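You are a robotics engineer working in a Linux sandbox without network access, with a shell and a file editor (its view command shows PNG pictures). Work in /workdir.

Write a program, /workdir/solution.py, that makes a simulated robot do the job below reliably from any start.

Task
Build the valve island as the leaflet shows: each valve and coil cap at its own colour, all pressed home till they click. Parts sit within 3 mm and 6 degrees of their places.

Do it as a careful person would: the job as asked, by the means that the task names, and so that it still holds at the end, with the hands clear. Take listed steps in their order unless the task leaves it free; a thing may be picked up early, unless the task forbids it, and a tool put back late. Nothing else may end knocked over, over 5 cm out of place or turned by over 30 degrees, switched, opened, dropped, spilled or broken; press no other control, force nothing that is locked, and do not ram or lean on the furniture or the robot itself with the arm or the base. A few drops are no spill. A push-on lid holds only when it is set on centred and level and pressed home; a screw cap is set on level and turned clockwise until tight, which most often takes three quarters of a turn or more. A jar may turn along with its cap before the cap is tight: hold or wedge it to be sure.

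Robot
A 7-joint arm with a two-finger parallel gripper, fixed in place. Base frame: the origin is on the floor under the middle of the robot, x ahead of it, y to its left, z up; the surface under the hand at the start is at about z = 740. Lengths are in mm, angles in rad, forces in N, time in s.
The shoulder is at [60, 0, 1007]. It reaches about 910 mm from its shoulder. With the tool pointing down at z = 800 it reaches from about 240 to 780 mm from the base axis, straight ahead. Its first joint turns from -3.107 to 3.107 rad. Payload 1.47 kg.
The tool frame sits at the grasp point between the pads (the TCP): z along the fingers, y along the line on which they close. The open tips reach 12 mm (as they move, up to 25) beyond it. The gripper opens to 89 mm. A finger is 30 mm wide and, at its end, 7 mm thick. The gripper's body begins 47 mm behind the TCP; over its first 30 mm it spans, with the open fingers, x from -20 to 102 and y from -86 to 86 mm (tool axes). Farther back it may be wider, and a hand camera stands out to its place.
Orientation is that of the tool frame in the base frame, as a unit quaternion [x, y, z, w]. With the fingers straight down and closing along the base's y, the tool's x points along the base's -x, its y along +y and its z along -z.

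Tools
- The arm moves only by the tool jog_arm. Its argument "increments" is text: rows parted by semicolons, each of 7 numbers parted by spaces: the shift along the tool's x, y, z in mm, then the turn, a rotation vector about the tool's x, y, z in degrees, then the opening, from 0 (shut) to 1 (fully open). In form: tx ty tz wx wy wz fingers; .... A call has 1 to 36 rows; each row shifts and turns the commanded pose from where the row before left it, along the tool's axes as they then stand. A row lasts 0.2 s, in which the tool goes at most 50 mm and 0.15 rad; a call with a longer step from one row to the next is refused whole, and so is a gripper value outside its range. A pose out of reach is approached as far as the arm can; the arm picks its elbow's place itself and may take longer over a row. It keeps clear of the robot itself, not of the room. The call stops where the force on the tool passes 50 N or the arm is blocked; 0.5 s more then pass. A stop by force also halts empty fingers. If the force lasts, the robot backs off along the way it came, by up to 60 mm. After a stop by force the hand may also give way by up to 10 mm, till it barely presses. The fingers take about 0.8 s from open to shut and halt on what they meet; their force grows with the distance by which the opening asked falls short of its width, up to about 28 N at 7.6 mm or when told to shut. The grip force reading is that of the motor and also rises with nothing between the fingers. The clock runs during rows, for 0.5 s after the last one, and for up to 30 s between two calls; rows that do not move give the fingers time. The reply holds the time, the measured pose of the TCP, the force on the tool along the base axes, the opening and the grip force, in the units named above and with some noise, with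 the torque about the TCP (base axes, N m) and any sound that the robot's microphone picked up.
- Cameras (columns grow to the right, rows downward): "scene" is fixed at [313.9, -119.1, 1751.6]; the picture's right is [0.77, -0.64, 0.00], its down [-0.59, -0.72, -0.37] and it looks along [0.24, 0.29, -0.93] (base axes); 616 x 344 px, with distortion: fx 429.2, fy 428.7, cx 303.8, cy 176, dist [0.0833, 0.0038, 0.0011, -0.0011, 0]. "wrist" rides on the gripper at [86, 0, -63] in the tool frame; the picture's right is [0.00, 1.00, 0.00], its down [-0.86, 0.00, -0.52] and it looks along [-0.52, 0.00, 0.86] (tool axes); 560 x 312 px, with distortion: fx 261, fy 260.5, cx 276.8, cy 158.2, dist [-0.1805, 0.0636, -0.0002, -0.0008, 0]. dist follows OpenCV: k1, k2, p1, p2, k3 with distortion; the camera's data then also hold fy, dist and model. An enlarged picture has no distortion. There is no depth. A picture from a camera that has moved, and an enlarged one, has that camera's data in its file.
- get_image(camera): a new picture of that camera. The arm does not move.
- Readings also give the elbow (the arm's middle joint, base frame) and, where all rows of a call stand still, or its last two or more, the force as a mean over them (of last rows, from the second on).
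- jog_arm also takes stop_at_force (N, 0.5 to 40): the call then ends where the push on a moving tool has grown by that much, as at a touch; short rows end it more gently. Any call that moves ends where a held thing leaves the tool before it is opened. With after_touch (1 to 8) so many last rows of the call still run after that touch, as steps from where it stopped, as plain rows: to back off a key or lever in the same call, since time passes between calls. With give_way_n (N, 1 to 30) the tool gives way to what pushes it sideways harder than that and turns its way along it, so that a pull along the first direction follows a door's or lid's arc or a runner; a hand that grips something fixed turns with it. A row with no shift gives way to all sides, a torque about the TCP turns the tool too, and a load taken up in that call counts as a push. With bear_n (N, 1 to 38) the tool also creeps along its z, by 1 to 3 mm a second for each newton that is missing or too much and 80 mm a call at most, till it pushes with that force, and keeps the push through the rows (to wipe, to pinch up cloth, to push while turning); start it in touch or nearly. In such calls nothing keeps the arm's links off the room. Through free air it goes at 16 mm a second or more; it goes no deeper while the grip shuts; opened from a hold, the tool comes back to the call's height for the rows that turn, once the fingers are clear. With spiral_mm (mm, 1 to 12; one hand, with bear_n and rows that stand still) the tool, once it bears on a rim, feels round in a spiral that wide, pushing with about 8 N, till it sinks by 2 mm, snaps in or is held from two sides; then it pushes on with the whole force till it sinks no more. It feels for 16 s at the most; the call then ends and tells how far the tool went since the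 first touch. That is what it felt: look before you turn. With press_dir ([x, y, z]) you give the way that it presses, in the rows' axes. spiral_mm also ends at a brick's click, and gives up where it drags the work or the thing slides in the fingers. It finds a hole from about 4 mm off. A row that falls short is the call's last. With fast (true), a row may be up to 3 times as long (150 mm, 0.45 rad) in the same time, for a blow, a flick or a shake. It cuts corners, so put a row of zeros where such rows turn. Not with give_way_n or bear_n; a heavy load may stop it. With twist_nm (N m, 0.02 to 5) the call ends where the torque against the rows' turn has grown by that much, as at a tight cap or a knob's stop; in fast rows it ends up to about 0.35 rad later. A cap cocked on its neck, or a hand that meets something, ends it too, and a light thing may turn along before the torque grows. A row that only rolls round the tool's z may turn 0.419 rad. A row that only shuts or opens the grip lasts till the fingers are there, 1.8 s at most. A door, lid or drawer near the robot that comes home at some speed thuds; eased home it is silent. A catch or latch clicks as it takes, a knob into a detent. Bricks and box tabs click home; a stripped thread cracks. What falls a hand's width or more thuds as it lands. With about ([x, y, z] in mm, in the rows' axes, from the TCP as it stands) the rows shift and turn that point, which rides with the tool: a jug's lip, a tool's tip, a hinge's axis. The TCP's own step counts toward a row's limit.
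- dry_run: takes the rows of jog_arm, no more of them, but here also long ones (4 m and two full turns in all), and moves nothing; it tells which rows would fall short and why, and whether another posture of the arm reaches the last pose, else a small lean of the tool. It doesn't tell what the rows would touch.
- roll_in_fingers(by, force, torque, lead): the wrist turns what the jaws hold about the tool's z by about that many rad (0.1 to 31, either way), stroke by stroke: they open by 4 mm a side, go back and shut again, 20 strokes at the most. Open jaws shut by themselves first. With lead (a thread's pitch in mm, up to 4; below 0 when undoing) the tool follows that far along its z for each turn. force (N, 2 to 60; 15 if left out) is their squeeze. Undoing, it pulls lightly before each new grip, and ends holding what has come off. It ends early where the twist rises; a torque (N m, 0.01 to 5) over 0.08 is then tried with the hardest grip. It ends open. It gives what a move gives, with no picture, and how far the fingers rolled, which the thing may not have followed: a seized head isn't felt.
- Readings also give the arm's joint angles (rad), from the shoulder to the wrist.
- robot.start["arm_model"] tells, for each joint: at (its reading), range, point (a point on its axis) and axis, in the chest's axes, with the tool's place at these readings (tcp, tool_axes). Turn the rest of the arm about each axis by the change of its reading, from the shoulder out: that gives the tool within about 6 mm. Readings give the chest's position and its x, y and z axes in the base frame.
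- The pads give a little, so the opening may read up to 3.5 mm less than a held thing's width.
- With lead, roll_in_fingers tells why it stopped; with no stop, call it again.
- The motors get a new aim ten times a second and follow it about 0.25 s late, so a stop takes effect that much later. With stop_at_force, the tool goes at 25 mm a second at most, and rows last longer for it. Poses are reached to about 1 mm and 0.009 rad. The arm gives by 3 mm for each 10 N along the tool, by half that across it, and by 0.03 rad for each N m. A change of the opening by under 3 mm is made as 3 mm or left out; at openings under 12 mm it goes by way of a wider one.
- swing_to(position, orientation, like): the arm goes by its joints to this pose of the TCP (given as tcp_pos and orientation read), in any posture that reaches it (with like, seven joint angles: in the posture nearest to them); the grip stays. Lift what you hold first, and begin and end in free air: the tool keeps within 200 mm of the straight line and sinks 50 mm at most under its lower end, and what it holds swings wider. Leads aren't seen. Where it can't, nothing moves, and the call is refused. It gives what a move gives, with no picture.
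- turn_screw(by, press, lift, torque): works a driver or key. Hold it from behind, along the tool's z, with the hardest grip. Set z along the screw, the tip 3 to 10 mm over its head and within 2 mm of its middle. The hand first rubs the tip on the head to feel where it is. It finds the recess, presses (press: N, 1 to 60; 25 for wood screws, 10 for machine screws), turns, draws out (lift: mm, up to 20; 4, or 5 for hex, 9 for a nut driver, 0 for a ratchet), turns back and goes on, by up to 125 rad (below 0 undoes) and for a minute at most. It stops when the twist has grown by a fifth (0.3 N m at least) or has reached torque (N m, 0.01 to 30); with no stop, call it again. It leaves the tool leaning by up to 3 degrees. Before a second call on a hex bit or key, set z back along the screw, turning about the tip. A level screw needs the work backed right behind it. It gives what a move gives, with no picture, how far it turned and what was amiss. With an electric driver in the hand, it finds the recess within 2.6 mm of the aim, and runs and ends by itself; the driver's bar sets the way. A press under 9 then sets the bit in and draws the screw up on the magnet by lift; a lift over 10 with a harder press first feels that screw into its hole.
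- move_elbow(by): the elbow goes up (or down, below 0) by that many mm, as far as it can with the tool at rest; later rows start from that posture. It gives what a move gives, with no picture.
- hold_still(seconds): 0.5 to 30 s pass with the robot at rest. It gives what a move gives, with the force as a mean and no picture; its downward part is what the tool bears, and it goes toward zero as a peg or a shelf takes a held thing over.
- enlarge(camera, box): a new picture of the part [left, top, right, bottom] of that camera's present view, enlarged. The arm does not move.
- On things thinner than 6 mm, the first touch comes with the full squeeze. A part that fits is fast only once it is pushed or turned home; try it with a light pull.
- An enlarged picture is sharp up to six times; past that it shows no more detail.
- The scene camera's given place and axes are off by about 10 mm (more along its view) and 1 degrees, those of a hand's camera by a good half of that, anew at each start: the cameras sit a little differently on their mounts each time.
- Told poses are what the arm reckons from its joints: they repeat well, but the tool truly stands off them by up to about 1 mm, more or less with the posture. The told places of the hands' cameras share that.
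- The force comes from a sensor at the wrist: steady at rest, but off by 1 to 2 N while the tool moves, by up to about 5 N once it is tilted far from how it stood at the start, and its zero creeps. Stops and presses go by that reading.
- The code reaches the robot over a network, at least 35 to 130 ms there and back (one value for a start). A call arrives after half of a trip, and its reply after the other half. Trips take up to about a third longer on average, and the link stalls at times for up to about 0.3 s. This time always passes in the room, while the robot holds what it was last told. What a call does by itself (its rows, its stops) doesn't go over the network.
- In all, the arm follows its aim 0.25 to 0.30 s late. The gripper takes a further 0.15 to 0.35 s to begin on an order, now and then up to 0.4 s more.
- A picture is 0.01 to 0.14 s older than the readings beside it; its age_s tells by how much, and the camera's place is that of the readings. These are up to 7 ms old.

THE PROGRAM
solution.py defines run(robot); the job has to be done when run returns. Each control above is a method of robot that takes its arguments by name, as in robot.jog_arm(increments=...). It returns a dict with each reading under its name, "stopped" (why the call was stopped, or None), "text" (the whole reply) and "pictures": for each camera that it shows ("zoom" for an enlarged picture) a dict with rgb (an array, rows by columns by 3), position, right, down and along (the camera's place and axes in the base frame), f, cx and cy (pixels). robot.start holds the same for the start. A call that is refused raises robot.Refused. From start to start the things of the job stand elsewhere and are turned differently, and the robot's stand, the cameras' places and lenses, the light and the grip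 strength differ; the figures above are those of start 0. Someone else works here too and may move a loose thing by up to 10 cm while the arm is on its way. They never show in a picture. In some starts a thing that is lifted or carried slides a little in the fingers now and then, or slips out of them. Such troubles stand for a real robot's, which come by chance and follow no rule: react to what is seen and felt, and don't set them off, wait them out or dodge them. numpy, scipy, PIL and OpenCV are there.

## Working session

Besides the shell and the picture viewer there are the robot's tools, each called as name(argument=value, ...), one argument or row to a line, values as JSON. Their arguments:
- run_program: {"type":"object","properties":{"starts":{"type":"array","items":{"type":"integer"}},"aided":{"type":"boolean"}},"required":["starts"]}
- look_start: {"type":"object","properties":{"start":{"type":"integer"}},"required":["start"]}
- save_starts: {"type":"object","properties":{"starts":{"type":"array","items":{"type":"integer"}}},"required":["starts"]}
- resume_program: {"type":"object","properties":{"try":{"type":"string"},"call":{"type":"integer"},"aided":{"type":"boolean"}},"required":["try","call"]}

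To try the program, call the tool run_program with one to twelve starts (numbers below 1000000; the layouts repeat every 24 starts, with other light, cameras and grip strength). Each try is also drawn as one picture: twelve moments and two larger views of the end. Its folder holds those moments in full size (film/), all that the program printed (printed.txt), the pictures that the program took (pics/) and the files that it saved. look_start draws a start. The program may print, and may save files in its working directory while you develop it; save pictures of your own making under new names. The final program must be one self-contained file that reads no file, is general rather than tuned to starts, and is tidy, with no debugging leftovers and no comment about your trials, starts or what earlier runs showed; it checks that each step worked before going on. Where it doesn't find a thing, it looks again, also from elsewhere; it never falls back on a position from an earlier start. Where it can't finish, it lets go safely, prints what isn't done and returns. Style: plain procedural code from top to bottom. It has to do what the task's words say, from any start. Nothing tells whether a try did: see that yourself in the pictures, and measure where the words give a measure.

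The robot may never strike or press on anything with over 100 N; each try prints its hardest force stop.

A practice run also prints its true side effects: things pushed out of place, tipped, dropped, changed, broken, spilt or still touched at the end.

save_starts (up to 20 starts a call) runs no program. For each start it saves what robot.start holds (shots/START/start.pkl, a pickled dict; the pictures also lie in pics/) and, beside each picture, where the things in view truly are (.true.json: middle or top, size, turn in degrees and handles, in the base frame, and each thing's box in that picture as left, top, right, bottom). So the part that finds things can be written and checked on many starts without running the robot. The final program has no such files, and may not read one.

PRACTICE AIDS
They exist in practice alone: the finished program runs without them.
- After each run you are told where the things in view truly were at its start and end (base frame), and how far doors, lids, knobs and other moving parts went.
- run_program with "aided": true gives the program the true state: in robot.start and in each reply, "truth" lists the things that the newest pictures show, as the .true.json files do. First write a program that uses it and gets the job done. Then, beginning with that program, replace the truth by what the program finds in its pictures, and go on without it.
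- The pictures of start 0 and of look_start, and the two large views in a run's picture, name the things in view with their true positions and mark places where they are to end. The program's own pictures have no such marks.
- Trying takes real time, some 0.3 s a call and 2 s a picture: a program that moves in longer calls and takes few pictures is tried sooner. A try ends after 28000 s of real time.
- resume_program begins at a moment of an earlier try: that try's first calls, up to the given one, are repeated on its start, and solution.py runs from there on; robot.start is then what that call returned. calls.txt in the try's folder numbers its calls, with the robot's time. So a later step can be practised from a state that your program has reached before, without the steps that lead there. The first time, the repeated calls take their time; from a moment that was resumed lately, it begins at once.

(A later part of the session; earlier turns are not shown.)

View /workdir/v/a.png

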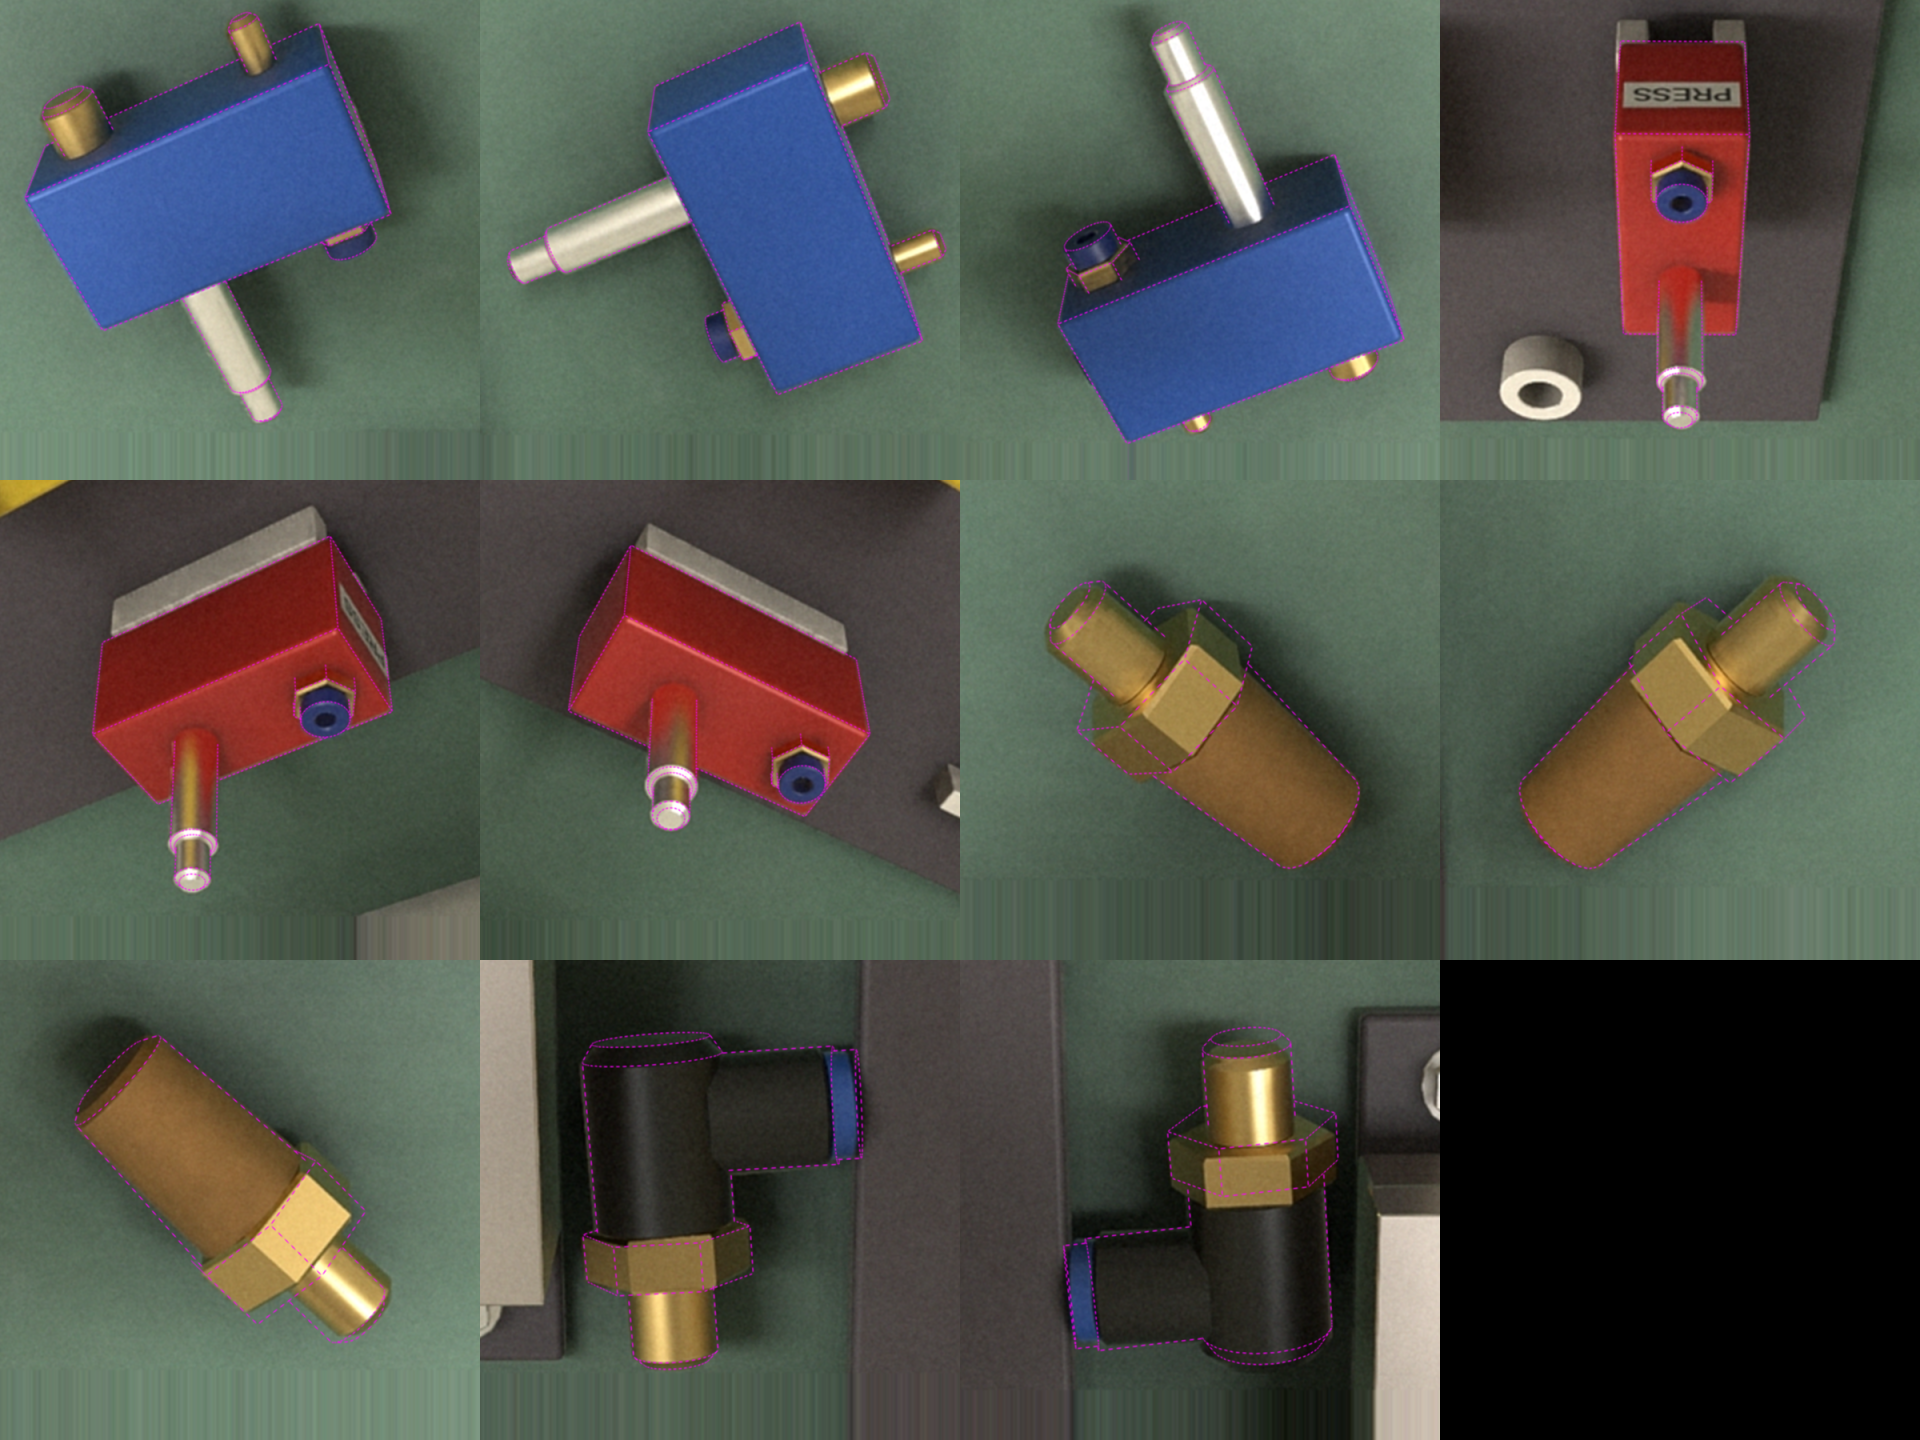

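```bash
cd /workdir && ls && ls src runs | head -80 && cat src/10_base.py src/15_solids.py src/20_tmp.py src/30_arm.py
```

```text
ba.py
fit0.py
lib0.py
meas.py
mont.py
pics
runs
shots
solution.py
src
start0
t.py
tr.py
v
runs:
002_start1
004_start0
005_start0
006_start0
007_start0
008_start0
009_start48
010_start0
010_start1
010_start4
011_start0
011_start1
011_start10
011_start11
011_start2
011_start3
011_start4
011_start5
011_start6
011_start7
011_start8
011_start9

src:
10_base.py
15_solids.py
20_tmp.py
30_arm.py
40_tmp.py
from types import SimpleNamespace as Bag

import cv2
import numpy as np
from scipy import ndimage
from scipy.optimize import least_squares
from scipy.spatial import ConvexHull
from scipy.spatial.transform import Rotation

X, Y, Z = np.eye(3)


class Stuck(Exception):
    """A step that did not work out; the caller tries it another way or gives up."""


# ---------------------------------------------------------------- poses (4 x 4 matrices, mm)

def unit(v):
    v = np.asarray(v, float)
    return v / np.maximum(np.linalg.norm(v, axis=-1, keepdims=True), 1e-9)


def pose(rotation=np.eye(3), place=(0, 0, 0)):
    """One pose, or a stack of them, from rotation matrices and places."""
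    rotation, place = np.asarray(rotation, float), np.asarray(place, float)
    out = np.zeros(np.broadcast_shapes(rotation.shape[:-2], place.shape[:-1]) + (4, 4))
    out[..., :3, :3], out[..., :3, 3], out[..., 3, 3] = rotation, place, 1
    return out


def turn(axis, degrees):
    return Rotation.from_rotvec(np.radians(degrees)[..., None] * unit(axis)).as_matrix()


def inverse(p):
    back = np.swapaxes(p[..., :3, :3], -1, -2)
    return pose(back, -(back @ p[..., :3, 3:])[..., 0])


def carry(p, points):
    """Points given in the frame of p (or of each p of a stack), in the outer frame."""
    points = np.asarray(points, float)
    if points.ndim == 1:
        return p[..., :3, :3] @ points + p[..., :3, 3]
    return points @ np.swapaxes(p[..., :3, :3], -1, -2) + p[..., None, :3, 3]


def shifted(p, shift):
    return pose(p[..., :3, :3], p[..., :3, 3] + shift)


def nudged(p, step):
    """p shifted by step[:3] and turned by the rotation vector step[3:], both in its own axes."""
    return p @ pose(Rotation.from_rotvec(step[3:]).as_matrix(), step[:3])


def step_between(a, b):
    """The step with which nudged() takes a to b."""
    d = inverse(a) @ b
    return np.r_[d[:3, 3], Rotation.from_matrix(d[:3, :3]).as_rotvec()]


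def frame_along(z, x):
    """The rotation with this z axis whose x axis lies nearest to x."""
    z = unit(z)
    y = unit(np.cross(z, x))
    return np.stack([np.cross(y, z), y, np.broadcast_to(z, y.shape)], axis=-1)


def heading(degrees):
    angle = np.radians(degrees)
    return np.stack([np.cos(angle), np.sin(angle), 0 * angle], axis=-1)


def grid(*axes):
    return np.stack(np.meshgrid(*axes, indexing="ij"), axis=-1).reshape(-1, len(axes)).astype(float)


# ---------------------------------------------------------------- shapes, as unions of convex solids

def solid(corners, material):
    hull = ConvexHull(corners)
    return Bag(corners=hull.points[hull.vertices], hull=hull, material=material,
               planes=np.unique(hull.equations.round(5), axis=0))


def block(material, xs, ys, zs):
    return solid(grid(xs, ys, zs), material)


def lathe(material, profile, place=(0, 0, 0), axis=Z, sides=20):
    """A round (or, with six sides, hexagonal) solid from (height, diameter) pairs along an axis."""
    rim = heading(np.arange(sides) * 360 / sides + 90) / 2 * (1.008 if sides > 6 else 1)
    corners = np.concatenate([rim * diameter + Z * height for height, diameter in profile])
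    return solid(carry(pose(frame_along(axis, X), place), corners), material)


def depth_inside(body, points):
    return -(points @ body.planes[:, :3].T + body.planes[:, 3]).max(-1)


def shape(solids, spacing):
    """Solids with points spread over their edges and their faces, about spacing apart."""
    edges, faces = [], []
    for index, body in enumerate(solids):
        hull, normals = body.hull, body.hull.equations[:, :3]
        for f, (triangle, neighbours) in enumerate(zip(hull.simplices, hull.neighbors)):
            for k, g in enumerate(neighbours):
                if g > f and normals[f] @ normals[g] < 0.9999:
                    a, b = hull.points[np.delete(triangle, k)]
                    length = np.linalg.norm(b - a)
                    count = int(np.ceil(length / spacing))
                    edges += [[*(a + (b - a) * (i + 0.5) / count), *unit(b - a), *normals[f], *normals[g],
                               length / count, index] for i in range(count)]
        a, b, c = hull.points[hull.simplices].transpose(1, 0, 2)
        areas = np.cumsum(np.linalg.norm(np.cross(b - a, c - a), axis=1) / 2)
        count = int(np.ceil(areas[-1] / (2 * spacing) ** 2)) + 8
        order = np.arange(count) + 0.5
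        f = np.searchsorted(areas, order / count * areas[-1])
        s, t = np.sqrt(order * 0.7548777 % 1)[:, None], (order * 0.5698403 % 1)[:, None]
        points = a[f] + s * (b[f] - a[f] + t * (c[f] - b[f]))
        faces += list(np.c_[points, normals[f], np.full(count, areas[-1] / count), np.full(count, index)])

    def exposed(rows, outward):
        probes = rows[:, :3] + 0.02 * outward
        return rows[np.max([depth_inside(body, probes) for body in solids], axis=0) < 0]

    edges, faces = np.array(edges), np.array(faces)
    edges, faces = exposed(edges, edges[:, 6:9] + edges[:, 9:12]), exposed(faces, faces[:, 3:6])
    corners = np.concatenate([body.corners for body in solids])
    return Bag(solids=solids, corners=corners, middle=(corners.min(0) + corners.max(0)) / 2,
               radius=np.linalg.norm(corners - (corners.min(0) + corners.max(0)) / 2, axis=1).max(),
               edges=Bag(at=edges[:, :3], along=edges[:, 3:6], sides=edges[:, 6:12].reshape(-1, 2, 3),
                         length=edges[:, 12], solid=edges[:, 13].astype(int)),
               faces=Bag(at=faces[:, :3], normal=faces[:, 3:6], area=faces[:, 6], solid=faces[:, 7].astype(int)))


def ray_span(body, origins, directions):
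    """Where rays enter and leave a solid, in multiples of their directions (enter > leave: they miss)."""
    height = origins @ body.planes[:, :3].T + body.planes[:, 3]
    rate = directions @ body.planes[:, :3].T + 1e-9
    t = -height / rate
    return np.where(rate < 0, t, -np.inf).max(-1), np.where(rate > 0, t, np.inf).min(-1)


def hidden(solids, points, eye):
    """Which of the points are hidden from the eye by one of the solids."""
    toward = unit(eye - points)
    out = np.zeros(len(points), bool)
    for body in solids:
        enter, leave = ray_span(body, points, toward)
        out |= leave > np.maximum(enter, 0) + 0.04
    return out


TABLE_GUESS = 740.0
MANIFOLD_HEIGHT = 32.0
STATIONS = {"green": -66.0, "blue": -22.0, "red": 22.0, "yellow": 66.0}
HOLES = np.array([(x, y, 0) for x in STATIONS.values() for y in (-16, 16)] + [(-112, 0, 0), (108, -17, 0), (108, 17, 0)], float)


# ---------------------------------------------------------------- the arm's kinematics

def read_arm(start):
    model = start["arm_model"]
    chest = pose(np.array(start["chest axes"]).T, start["chest position"])
    axes = unit(np.array(model["axis"]) @ chest[:3, :3].T)
    tool = pose(Rotation.from_matrix(np.array(model["tool_axes"]).T).as_matrix(), model["tcp"])
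    return Bag(at=np.array(model["at"]), limits=np.array(model["range"]), axes=axes,
               points=carry(chest, model["point"]), tool=chest @ tool,
               cross=np.array([np.cross(np.eye(3), axis) for axis in axes]))


def arm_frames(arm, joints):
    """A point on each joint, its axis and the tool's pose, for a stack of postures."""
    rotation, place = np.tile(np.eye(3), (len(joints), 1, 1)), np.zeros((len(joints), 3))
    points, axes = [], []
    for j, cross in enumerate(arm.cross):
        points.append(rotation @ arm.points[j] + place)
        axes.append(rotation @ arm.axes[j])
        angle = (joints[:, j] - arm.at[j])[:, None, None]
        rotation = rotation @ (np.eye(3) + np.sin(angle) * cross + (1 - np.cos(angle)) * (cross @ cross))
        place = points[-1] - rotation @ arm.points[j]
    return np.stack(points, 1), np.stack(axes, 1), pose(rotation, place) @ arm.tool


def solve_joints(arm, goals, joints, swivel=None, rounds=30):
    """Postures for a stack of tool poses, begun from the given ones, and which of them are good.

    A good posture reaches its pose, is not stretched out, and has room left in every joint.
    With swivel, the third joint is drawn toward that angle, which sets the elbow's place.
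    """
    joints = np.array(np.broadcast_to(joints, (len(goals), 7)))
    for step in range(rounds):
        points, axes, tool = arm_frames(arm, joints)
        twist = Rotation.from_matrix(goals[:, :3, :3] @ np.swapaxes(tool[:, :3, :3], 1, 2)).as_rotvec()
        error = np.c_[(goals[:, :3, 3] - tool[:, :3, 3]) / 300, twist]
        rates = np.concatenate([np.cross(axes, tool[:, None, :3, 3] - points) / 300, axes], axis=2)
        pull = np.zeros_like(joints)
        if swivel is not None and step < rounds - 4:
            pull[:, 2] = 0.6 * (swivel - joints[:, 2])
        square = np.swapaxes(rates, 1, 2) @ rates
        wanted = error - (pull[:, None] @ rates)[:, 0]
        change = pull + (rates @ np.linalg.solve(square + 0.002 * np.eye(6), wanted[..., None]))[..., 0]
        joints += change / np.maximum(1, np.abs(change).max(1, keepdims=True) / 0.5)
        joints[:, 1::2] = np.clip(joints[:, 1::2], *arm.limits[1::2].T)
    joints[:, ::2] = (joints[:, ::2] + np.pi) % (2 * np.pi) - np.pi
    room = np.minimum(joints - arm.limits[:, 0], arm.limits[:, 1] - joints).min(1)
    good = (np.abs(error).max(1) < 0.002) & (room > 0.15) & (np.linalg.eigvalsh(square)[:, 0] > 0.008)
    return joints, good
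```

```bash
cd /workdir && cat src/40_tmp.py && cat fit0.py && cat tr.py && cat mont.py && cat solution.py | tail -60
```

```text
def note(job, reply):
    job.tool = pose(Rotation.from_quat(reply["orientation"]).as_matrix(), reply["tcp_pos"])
    job.joints = np.array(reply["joint angles"])
    job.gap = reply["finger_gap"]
    job.reply = reply
    return reply


def postures(job, goals):
    """For each tool pose, the good posture with least cost (inf where none)."""
    bearing = np.arctan2(goals[:, 1, 3], goals[:, 0, 3] - 60)
    best, cost = np.zeros((len(goals), 7)), np.full(len(goals), np.inf)
    for swivel in (0, 0.8, -0.8):
        seed = np.tile([0, 0.3, swivel, 1.6, 0, 1.2, 0.], (len(goals), 1))
        seed[:, 0] = bearing - 0.7 * swivel
        seed[:, 6] = bearing - np.arctan2(goals[:, 1, 0], goals[:, 0, 0])
        joints, good = solve_joints(job.arm, goals, seed, swivel)
        c = np.where(good, np.abs(joints - job.joints).max(1) * 0.3 + abs(swivel), np.inf)
        best[c < cost], cost = joints[c < cost], np.minimum(c, cost)
    return best, cost


def swing(job, goal, joints):
    return note(job, job.robot.swing_to(position=goal[:3, 3].tolist(), like=joints.tolist(),
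                                        orientation=Rotation.from_matrix(goal[:3, :3]).as_quat().tolist()))


def told_pose(picture):
    axes = np.array([picture["right"], picture["down"], picture["along"]]).T
    return pose(Rotation.from_matrix(axes).as_matrix(), picture["position"])


def project(view, points):
    q = carry(inverse(view.pose), points)
    return q[..., :2] / np.maximum(q[..., 2:], 1e-3) * view.f + view.centre


def rays(view, pixels):
    d = (np.asarray(pixels, float) - view.centre) / view.f
    return np.concatenate([d, np.ones(d.shape[:-1] + (1,))], -1) @ view.pose[:3, :3].T


def on_level(view, pixels, level):
    d = rays(view, pixels)
    return view.pose[:3, 3] + d * ((level - view.pose[2, 3]) / d[..., 2:])


def snap(job, box):
    picture = job.robot.enlarge(camera="wrist", box=[int(round(b)) for b in box])["pictures"]["zoom"]
    told = told_pose(picture)
    return Bag(told=told, pose=told @ job.lens_error, f=picture["f"], gap=job.gap,
               centre=np.array([picture["cx"], picture["cy"]]), rgb=picture["rgb"])


def snap_at(job, point, radius):
    lens = job.lens
    q = carry(inverse(job.tool @ job.mount @ job.lens_error), point)
    centre = cv2.projectPoints(q[None], np.zeros(3), np.zeros(3), lens.matrix, lens.dist)[0].ravel()
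    half = np.minimum(lens.size / lens.size[1] * max(radius / q[2] * lens.matrix[0, 0], lens.size[1] / 12), lens.size / 2)
    centre = np.clip(centre, half, lens.size - half)
    return snap(job, [*(centre - half), *(centre + half)])


def aim(job, point, direction, distance, rolls):
    down = heading(np.array(rolls, float))
    camera = pose(frame_along(direction, np.cross(down, direction)), point - unit(direction) * distance)
    return camera @ inverse(job.mount @ job.lens_error)


def go(job, goals):
    joints, cost = postures(job, goals)
    for k in np.argsort(cost)[:4]:
        if np.isfinite(cost[k]):
            try:
                return swing(job, goals[k], joints[k])
            except job.robot.Refused as e:
                print('refused', e)
    raise Stuck("no way")


def dark_spots(view, size):
    grey = cv2.GaussianBlur(cv2.cvtColor(view.rgb, cv2.COLOR_RGB2GRAY).astype(np.float32), (0, 0), 0.7)
    around = cv2.morphologyEx(grey, cv2.MORPH_CLOSE, cv2.getStructuringElement(cv2.MORPH_ELLIPSE, (size | 1,) * 2))
    count, labels, stats, centres = cv2.connectedComponentsWithStats((grey < 0.6 * around).astype(np.uint8))
    spots = []
    for k in range(1, count):
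        left, top, width, height, area = stats[k]
        if area < 5 or min(left, top) == 0 or left + width == grey.shape[1] or top + height == grey.shape[0]:
            continue
        pixels = np.argwhere(labels[top:top + height, left:left + width] == k)
        spread = np.linalg.eigvalsh(np.cov(pixels.T, bias=True) + np.eye(2) / 12)
        if spread[0] > 0.25 * spread[1] and area > 0.93 * 4 * np.pi * np.sqrt(spread.prod()):
            spots.append(centres[k])
    return np.reshape(spots, (-1, 2))


def match_holes(view, level):
    """The manifold's pose if its pattern of holes shows in the view, else None."""
    spots = dark_spots(view, int(16 * view.f / (view.pose[2, 3] - level)))
    seen = on_level(view, spots, level) @ [1, 1j, 0]
    pattern = HOLES @ [1, 1j, 0]
    best = (0, None)
    for a, b in np.argwhere(np.abs(np.abs(seen[:, None] - seen) / 88 - 1) < 0.1):
        for first in range(4):
            scale = (seen[b] - seen[a]) / 88
            places = seen[a] + (pattern - pattern[first]) * scale
            miss = np.abs(places[:, None] - seen).min(1)
            score = np.maximum(0, 1 - (miss / 5) ** 2).sum()
            if score > best[0]:
                origin = seen[a] - pattern[first] * scale
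                best = score, pose(turn(Z, np.degrees(np.angle(scale))), (origin.real, origin.imag, level))
    print('holes', best[0])
    return best[1] if best[0] > 8.5 else None


def calibrate(job):
    full = [0, 0, *job.lens.size]
    found = None
    for bearing in (0, -35, -65, 20):
        target = heading(bearing) * 600 + Z * TABLE_GUESS
        go(job, aim(job, target, -Z, 460, bearing + np.array([180.])))
        view = snap(job, [80, 10, 480, 233]); job.log.append(('find', view))
        found = match_holes(view, TABLE_GUESS + MANIFOLD_HEIGHT)
        if found is not None:
            break
    yaw = np.degrees(np.arctan2(found[1, 0], found[0, 0]))
    views = []
    for roll, lean, distance in ((-90, 0, 260), (-90, 35, 200), (-30, 10, 220), (20, 50, 230), (-150, 50, 230), (-200, 10, 220), (-90, 58, 210)):
        direction = -Z * np.cos(np.radians(lean)) + heading(yaw + roll) * np.sin(np.radians(lean))
        try:
            go(job, aim(job, found[:3, 3], direction, distance, [yaw + roll]))
        except Stuck:
            print('skip', roll, lean); continue
        views.append(snap_at(job, found[:3, 3], 85)); job.log.append(('cal', views[-1]))
    spots = [dark_spots(v, int(18 * v.f / 200)) for v in views]
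    def model(x):
        return nudged(np.eye(4), x[:6]), nudged(found, np.r_[x[6:9], 0, 0, x[9]])
    def misses(x, pairs):
        error, manifold = model(x)
        out = []
        for v, (k, uv) in zip(views, pairs):
            v.pose = v.told @ error
            out.append((project(v, carry(manifold, HOLES[k])) - uv).ravel())
        return np.concatenate(out + [x[:3] / 30, x[3:6] / 0.05])
    x = np.zeros(10)
    for gate in (None, 3):
        error, manifold = model(x)
        pairs = []
        for v, s in zip(views, spots):
            v.pose = v.told @ error
            seen = on_level(v, s, manifold[2, 3]); want = carry(manifold, HOLES)
            if gate is None:
                shifts = (seen[:, None] - want).reshape(-1, 3); shifts = shifts[np.linalg.norm(shifts, axis=1) < 30]
                fit = [np.maximum(0, 1 - np.linalg.norm((want + t)[:, None] - seen, axis=2).min(1) / 10).sum() for t in shifts]
                want = want + shifts[np.argmax(fit)]
            d = np.linalg.norm(want[:, None] - seen, axis=2)
            k = np.flatnonzero(d.min(1) < (gate or 8))
            pairs.append((k, s[d.argmin(1)[k]]))
        r = least_squares(misses, x, args=(pairs,), loss="soft_l1", f_scale=0.5, x_scale=[1]*3+[.005]*3+[1]*3+[.005])
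        x = r.x
    print('cal', x.round(4).tolist(), [len(k) for k, _ in pairs], np.std(r.fun).round(3))
    job.lens_error, job.manifold = model(x)
    print('manifold', job.manifold[:3, 3].round(2), np.degrees(np.arctan2(job.manifold[1, 0], job.manifold[0, 0])).round(2))


def begin(robot):
    job = Bag(robot=robot, arm=read_arm(robot.start), lens_error=np.eye(4), log=[])
    note(job, robot.start)
    p = robot.start["pictures"]["wrist"]
    job.mount = inverse(job.tool) @ told_pose(p)
    job.lens = Bag(matrix=np.array([[p["f"], 0, p["cx"]], [0, p["fy"], p["cy"]], [0, 0, 1]]), dist=np.array(p["dist"], float),
                   size=np.array(p["rgb"].shape[1::-1], float))
    return job
def prepare(view):
    log = np.log(view.rgb.astype(np.float32) + 10)
    light = log.mean(2, keepdims=True)
    image = cv2.GaussianBlur(light + 1.5 * (log - light), (0, 0), 1.0)
    gx, gy = cv2.Sobel(image, -1, 1, 0, scale=1 / 8), cv2.Sobel(image, -1, 0, 1, scale=1 / 8)
    lin = cv2.GaussianBlur(view.rgb.astype(np.float32)/100, (0, 0), 1.0)
    gx, gy = cv2.Sobel(lin, -1, 1, 0, scale=1 / 8), cv2.Sobel(lin, -1, 0, 1, scale=1 / 8)
    view.tensor = np.dstack([(gx * gx - gy * gy).mean(2), (2 * gx * gy).mean(2)])
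    return view

def sample(image, pixels):
    pixels = np.asarray(pixels, np.float32)
    return cv2.remap(image, pixels.reshape(len(pixels), -1, 2), None, cv2.INTER_LINEAR).reshape(pixels.shape[:-1] + image.shape[2:])

def seen_edges(model, placed, view):
    e = model.edges
    eye = carry(inverse(placed), view.pose[:3, 3])
    facing = np.einsum("nk,nsk->ns", eye - e.at, e.sides) > 0
    outline = facing[:, 0] != facing[:, 1]
    k = np.flatnonzero(outline | facing.all(1) & ((e.sides[:, 0] * e.sides[:, 1]).sum(1) < 0.85))
    k = k[~hidden(model.solids, e.at[k], eye)]
    return k, outline[k]

def matches(model, placed, view, reach):
    k, outline = seen_edges(model, placed, view)
    e = model.edges
    uv = project(view, carry(placed, e.at[k]))
    t = project(view, carry(placed, e.at[k] + e.along[k])) - uv
    w = np.linalg.norm(t, axis=1) * e.length[k]
    n = unit(t[:, ::-1] * [1, -1])
    s = np.arange(-reach, reach + 1)
    J = sample(view.tensor, uv[:, None] + s[:, None] * n[:, None])
    g = np.sqrt(np.maximum(0, J[..., 0] * (n[:, :1] ** 2 - n[:, 1:] ** 2) + J[..., 1] * 2 * n[:, :1] * n[:, 1:]))
    peak = (g[:, 1:-1] >= g[:, :-2]) & (g[:, 1:-1] > g[:, 2:])
    q = peak * (g / (g + 0.03) * np.exp(-2 * (s / reach) ** 2))[:, 1:-1]
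    i = q.argmax(1) + 1; r = np.arange(len(k))
    a, b, c = g[r, i - 1], g[r, i], g[r, i + 1]
    off = s[i] + np.clip(0.5 * (c - a) / np.maximum(2 * b - a - c, 1e-6), -.5, .5)
    return k, uv, n, off, q.max(1) * w

def refine(model, placed, views, reaches=(14, 10, 8, 6, 4, 3, 3)):
    for reach in reaches:
        H = np.diag([1e-3] * 3 + [1.] * 3); b = np.zeros(6)
        for v in views:
            k, uv, n, off, w = matches(model, placed, v, reach)
            P = model.edges.at[k]
            J = np.stack([((project(v, carry(nudged(placed, d), P)) - uv) * n).sum(1) / 1e-4 for d in np.eye(6) * 1e-4], 1)
            w = w / (1 + (off / (reach / 3)) ** 2)
            H += J.T @ (J * w[:, None]); b += J.T @ (w * off)
        placed = nudged(placed, np.linalg.solve(H, b))
    return placed

def draw(model, placed, v, half=None, scale=2, im=None):
    k, _ = seen_edges(model, placed, v)
    if im is None: im = cv2.resize(v.rgb[:, :, ::-1], None, fx=scale, fy=scale, interpolation=cv2.INTER_CUBIC)
    e = model.edges
    a, b = [(project(v, carry(placed, e.at[k] + s * e.along[k] * e.length[k, None])) + .5) * scale - .5 for s in (-.25, .25)]
    for p, q in zip(a, b): cv2.line(im, tuple((p * 16).astype(int).tolist()), tuple((q * 16).astype(int).tolist()), (255, 0, 255), 1, cv2.LINE_AA, 4)
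    if half:
        c = (project(v, carry(placed, model.middle)) * scale).astype(int)
        im = cv2.getRectSubPix(im, (2 * half, 2 * half), (float(c[0]), float(c[1])))
    return im

def measure(make, params, free, sets, rounds=5):
    """sets: list of [pose, views]"""
    for it in range(rounds):
        model = make(**params)
        rows = []
        d = {}
        for name in free:
            m2 = make(**{**params, name: params[name] + 1e-3})
            if m2.edges.at.shape != model.edges.at.shape or np.abs(m2.edges.at - model.edges.at).max() > 0.01:
                from scipy.spatial import cKDTree
                dist, j = cKDTree(m2.edges.at).query(model.edges.at)
                d[name] = (m2.edges.at[j] - model.edges.at) * (dist < 0.01)[:, None] / 1e-3
            else: d[name] = (m2.edges.at - model.edges.at) / 1e-3
        nv = sum(len(s[1]) for s in sets)
        N = len(free) + 6 * len(sets) + 2 * nv
        H = np.eye(N) * 1.0; b = np.zeros(N); iv = 0
        for i, s in enumerate(sets):
            for v in s[1]:
                reach = 6 if it < 2 else 3
                k, uv, n, off, w = matches(model, s[0], v, reach)
                P = model.edges.at[k]; J = np.zeros((len(k), N))
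                for j, name in enumerate(free): J[:, j] = ((project(v, carry(s[0], P + d[name][k] * 1e-3)) - uv) * n).sum(1) / 1e-3
                for j, dd in enumerate(np.eye(6) * 1e-4): J[:, len(free) + 6 * i + j] = ((project(v, carry(nudged(s[0], dd), P)) - uv) * n).sum(1) / 1e-4
                o = len(free) + 6 * len(sets) + 2 * iv; J[:, o:o + 2] = n; iv += 1
                w = w / (1 + (off / (reach / 3)) ** 2)
                H += J.T @ (J * w[:, None]); b += J.T @ (w * off)
        x = np.linalg.solve(H, b); iv = 0
        for j, name in enumerate(free): params[name] += x[j]
        for i, s in enumerate(sets):
            s[0] = nudged(s[0], x[len(free) + 6 * i:][:6])
            for v in s[1]:
                o = len(free) + 6 * len(sets) + 2 * iv; v.centre = v.centre + x[o:o + 2]; iv += 1
    print({k: round(float(v), 2) for k, v in params.items()})
    return make(**params)
import json,sys
for s in list(range(15,26))+[48]:
    T={}
    for c in ('scene','wrist'):
        for t in json.load(open(f'shots/{s}/pics/000_{c}.true.json'))['things']:
            T[(t['name'],tuple(t['centre']))]=t
    print('--',s)
    for k in sorted(T):
        t=T[k]
        if t['name'].split()[-1] in ('barrel',): continue
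        print(' ',t['name'][:14],[int(x) for x in t['centre']],'y',int(t['yaw']),'t',t['tilt'],[int(x) for x in t['foot_top_z']],end=';')
    print()
import sys,cv2,numpy as np
def mont(files,cols,out,scale=1.0,w=None):
    ims=[cv2.imread(f) if isinstance(f,str) else f for f in files]
    H=max(i.shape[0] for i in ims);W=max(i.shape[1] for i in ims)
    rows=(len(ims)+cols-1)//cols
    M=np.zeros((rows*H,cols*W,3),np.uint8)
    for k,i in enumerate(ims):
        M[k//cols*H:k//cols*H+i.shape[0],k%cols*W:k%cols*W+i.shape[1]]=i
    if scale!=1: M=cv2.resize(M,None,fx=scale,fy=scale,interpolation=cv2.INTER_CUBIC if scale>1 else cv2.INTER_AREA)
    cv2.imwrite(out,M)
if __name__=='__main__':
    mont(sys.argv[4:],int(sys.argv[2]),sys.argv[1],float(sys.argv[3]))
    views = []
    for roll, lean, distance in ((-90, 0, 260), (-90, 35, 200), (-30, 10, 220), (20, 50, 230), (-150, 50, 230), (-200, 10, 220), (-90, 58, 210)):
        direction = -Z * np.cos(np.radians(lean)) + heading(yaw + roll) * np.sin(np.radians(lean))
        try:
            go(job, aim(job, found[:3, 3], direction, distance, [yaw + roll]))
        except Stuck:
            print('skip', roll, lean); continue
        views.append(snap_at(job, found[:3, 3], 85)); job.log.append(('cal', views[-1]))
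    spots = [dark_spots(v, int(18 * v.f / 200)) for v in views]
    def model(x):
        return nudged(np.eye(4), x[:6]), nudged(found, np.r_[x[6:9], 0, 0, x[9]])
    def misses(x, pairs):
        error, manifold = model(x)
        out = []
        for v, (k, uv) in zip(views, pairs):
            v.pose = v.told @ error
            out.append((project(v, carry(manifold, HOLES[k])) - uv).ravel())
        return np.concatenate(out + [x[:3] / 30, x[3:6] / 0.05])
    x = np.zeros(10)
    for gate in (None, 3):
        error, manifold = model(x)
        pairs = []
        for v, s in zip(views, spots):
            v.pose = v.told @ error
            seen = on_level(v, s, manifold[2, 3]); want = carry(manifold, HOLES)
            if gate is None:
                shifts = (seen[:, None] - want).reshape(-1, 3); shifts = shifts[np.linalg.norm(shifts, axis=1) < 30]
                fit = [np.maximum(0, 1 - np.linalg.norm((want + t)[:, None] - seen, axis=2).min(1) / 10).sum() for t in shifts]
                want = want + shifts[np.argmax(fit)]
            d = np.linalg.norm(want[:, None] - seen, axis=2)
            k = np.flatnonzero(d.min(1) < (gate or 8))
            pairs.append((k, s[d.argmin(1)[k]]))
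        r = least_squares(misses, x, args=(pairs,), loss="soft_l1", f_scale=0.5, x_scale=[1]*3+[.005]*3+[1]*3+[.005])
        x = r.x
    print('cal', x.round(4).tolist(), [len(k) for k, _ in pairs], np.std(r.fun).round(3))
    job.lens_error, job.manifold = model(x)
    print('manifold', job.manifold[:3, 3].round(2), np.degrees(np.arctan2(job.manifold[1, 0], job.manifold[0, 0])).round(2))


def begin(robot):
    job = Bag(robot=robot, arm=read_arm(robot.start), lens_error=np.eye(4), log=[])
    note(job, robot.start)
    p = robot.start["pictures"]["wrist"]
    job.mount = inverse(job.tool) @ told_pose(p)
    job.lens = Bag(matrix=np.array([[p["f"], 0, p["cx"]], [0, p["fy"], p["cy"]], [0, 0, 1]]), dist=np.array(p["dist"], float),
                   size=np.array(p["rgb"].shape[1::-1], float))
    return job

import pickle
def run(robot):
    job = begin(robot)
    calibrate(job)
    M = job.manifold
    yaw = np.degrees(np.arctan2(M[1, 0], M[0, 0]))
    for x, y, lean in ((-200, -60, 0), (-200, 90, 0), (30, 90, 0),(260, 90, 0), (260, -60, 0), (30, -60, 0)):
        P = carry(M, [x, y, -32])
        try: go(job, aim(job, P, -Z, 420, [yaw - 90]))
        except Stuck: print('skip survey', x); continue
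        job.log.append(('survey', snap(job, [0, 0, 560, 312])))
    pickle.dump(dict(log=job.log, M=M, err=job.lens_error, mount=job.mount), open('log.pkl', 'wb'))
```

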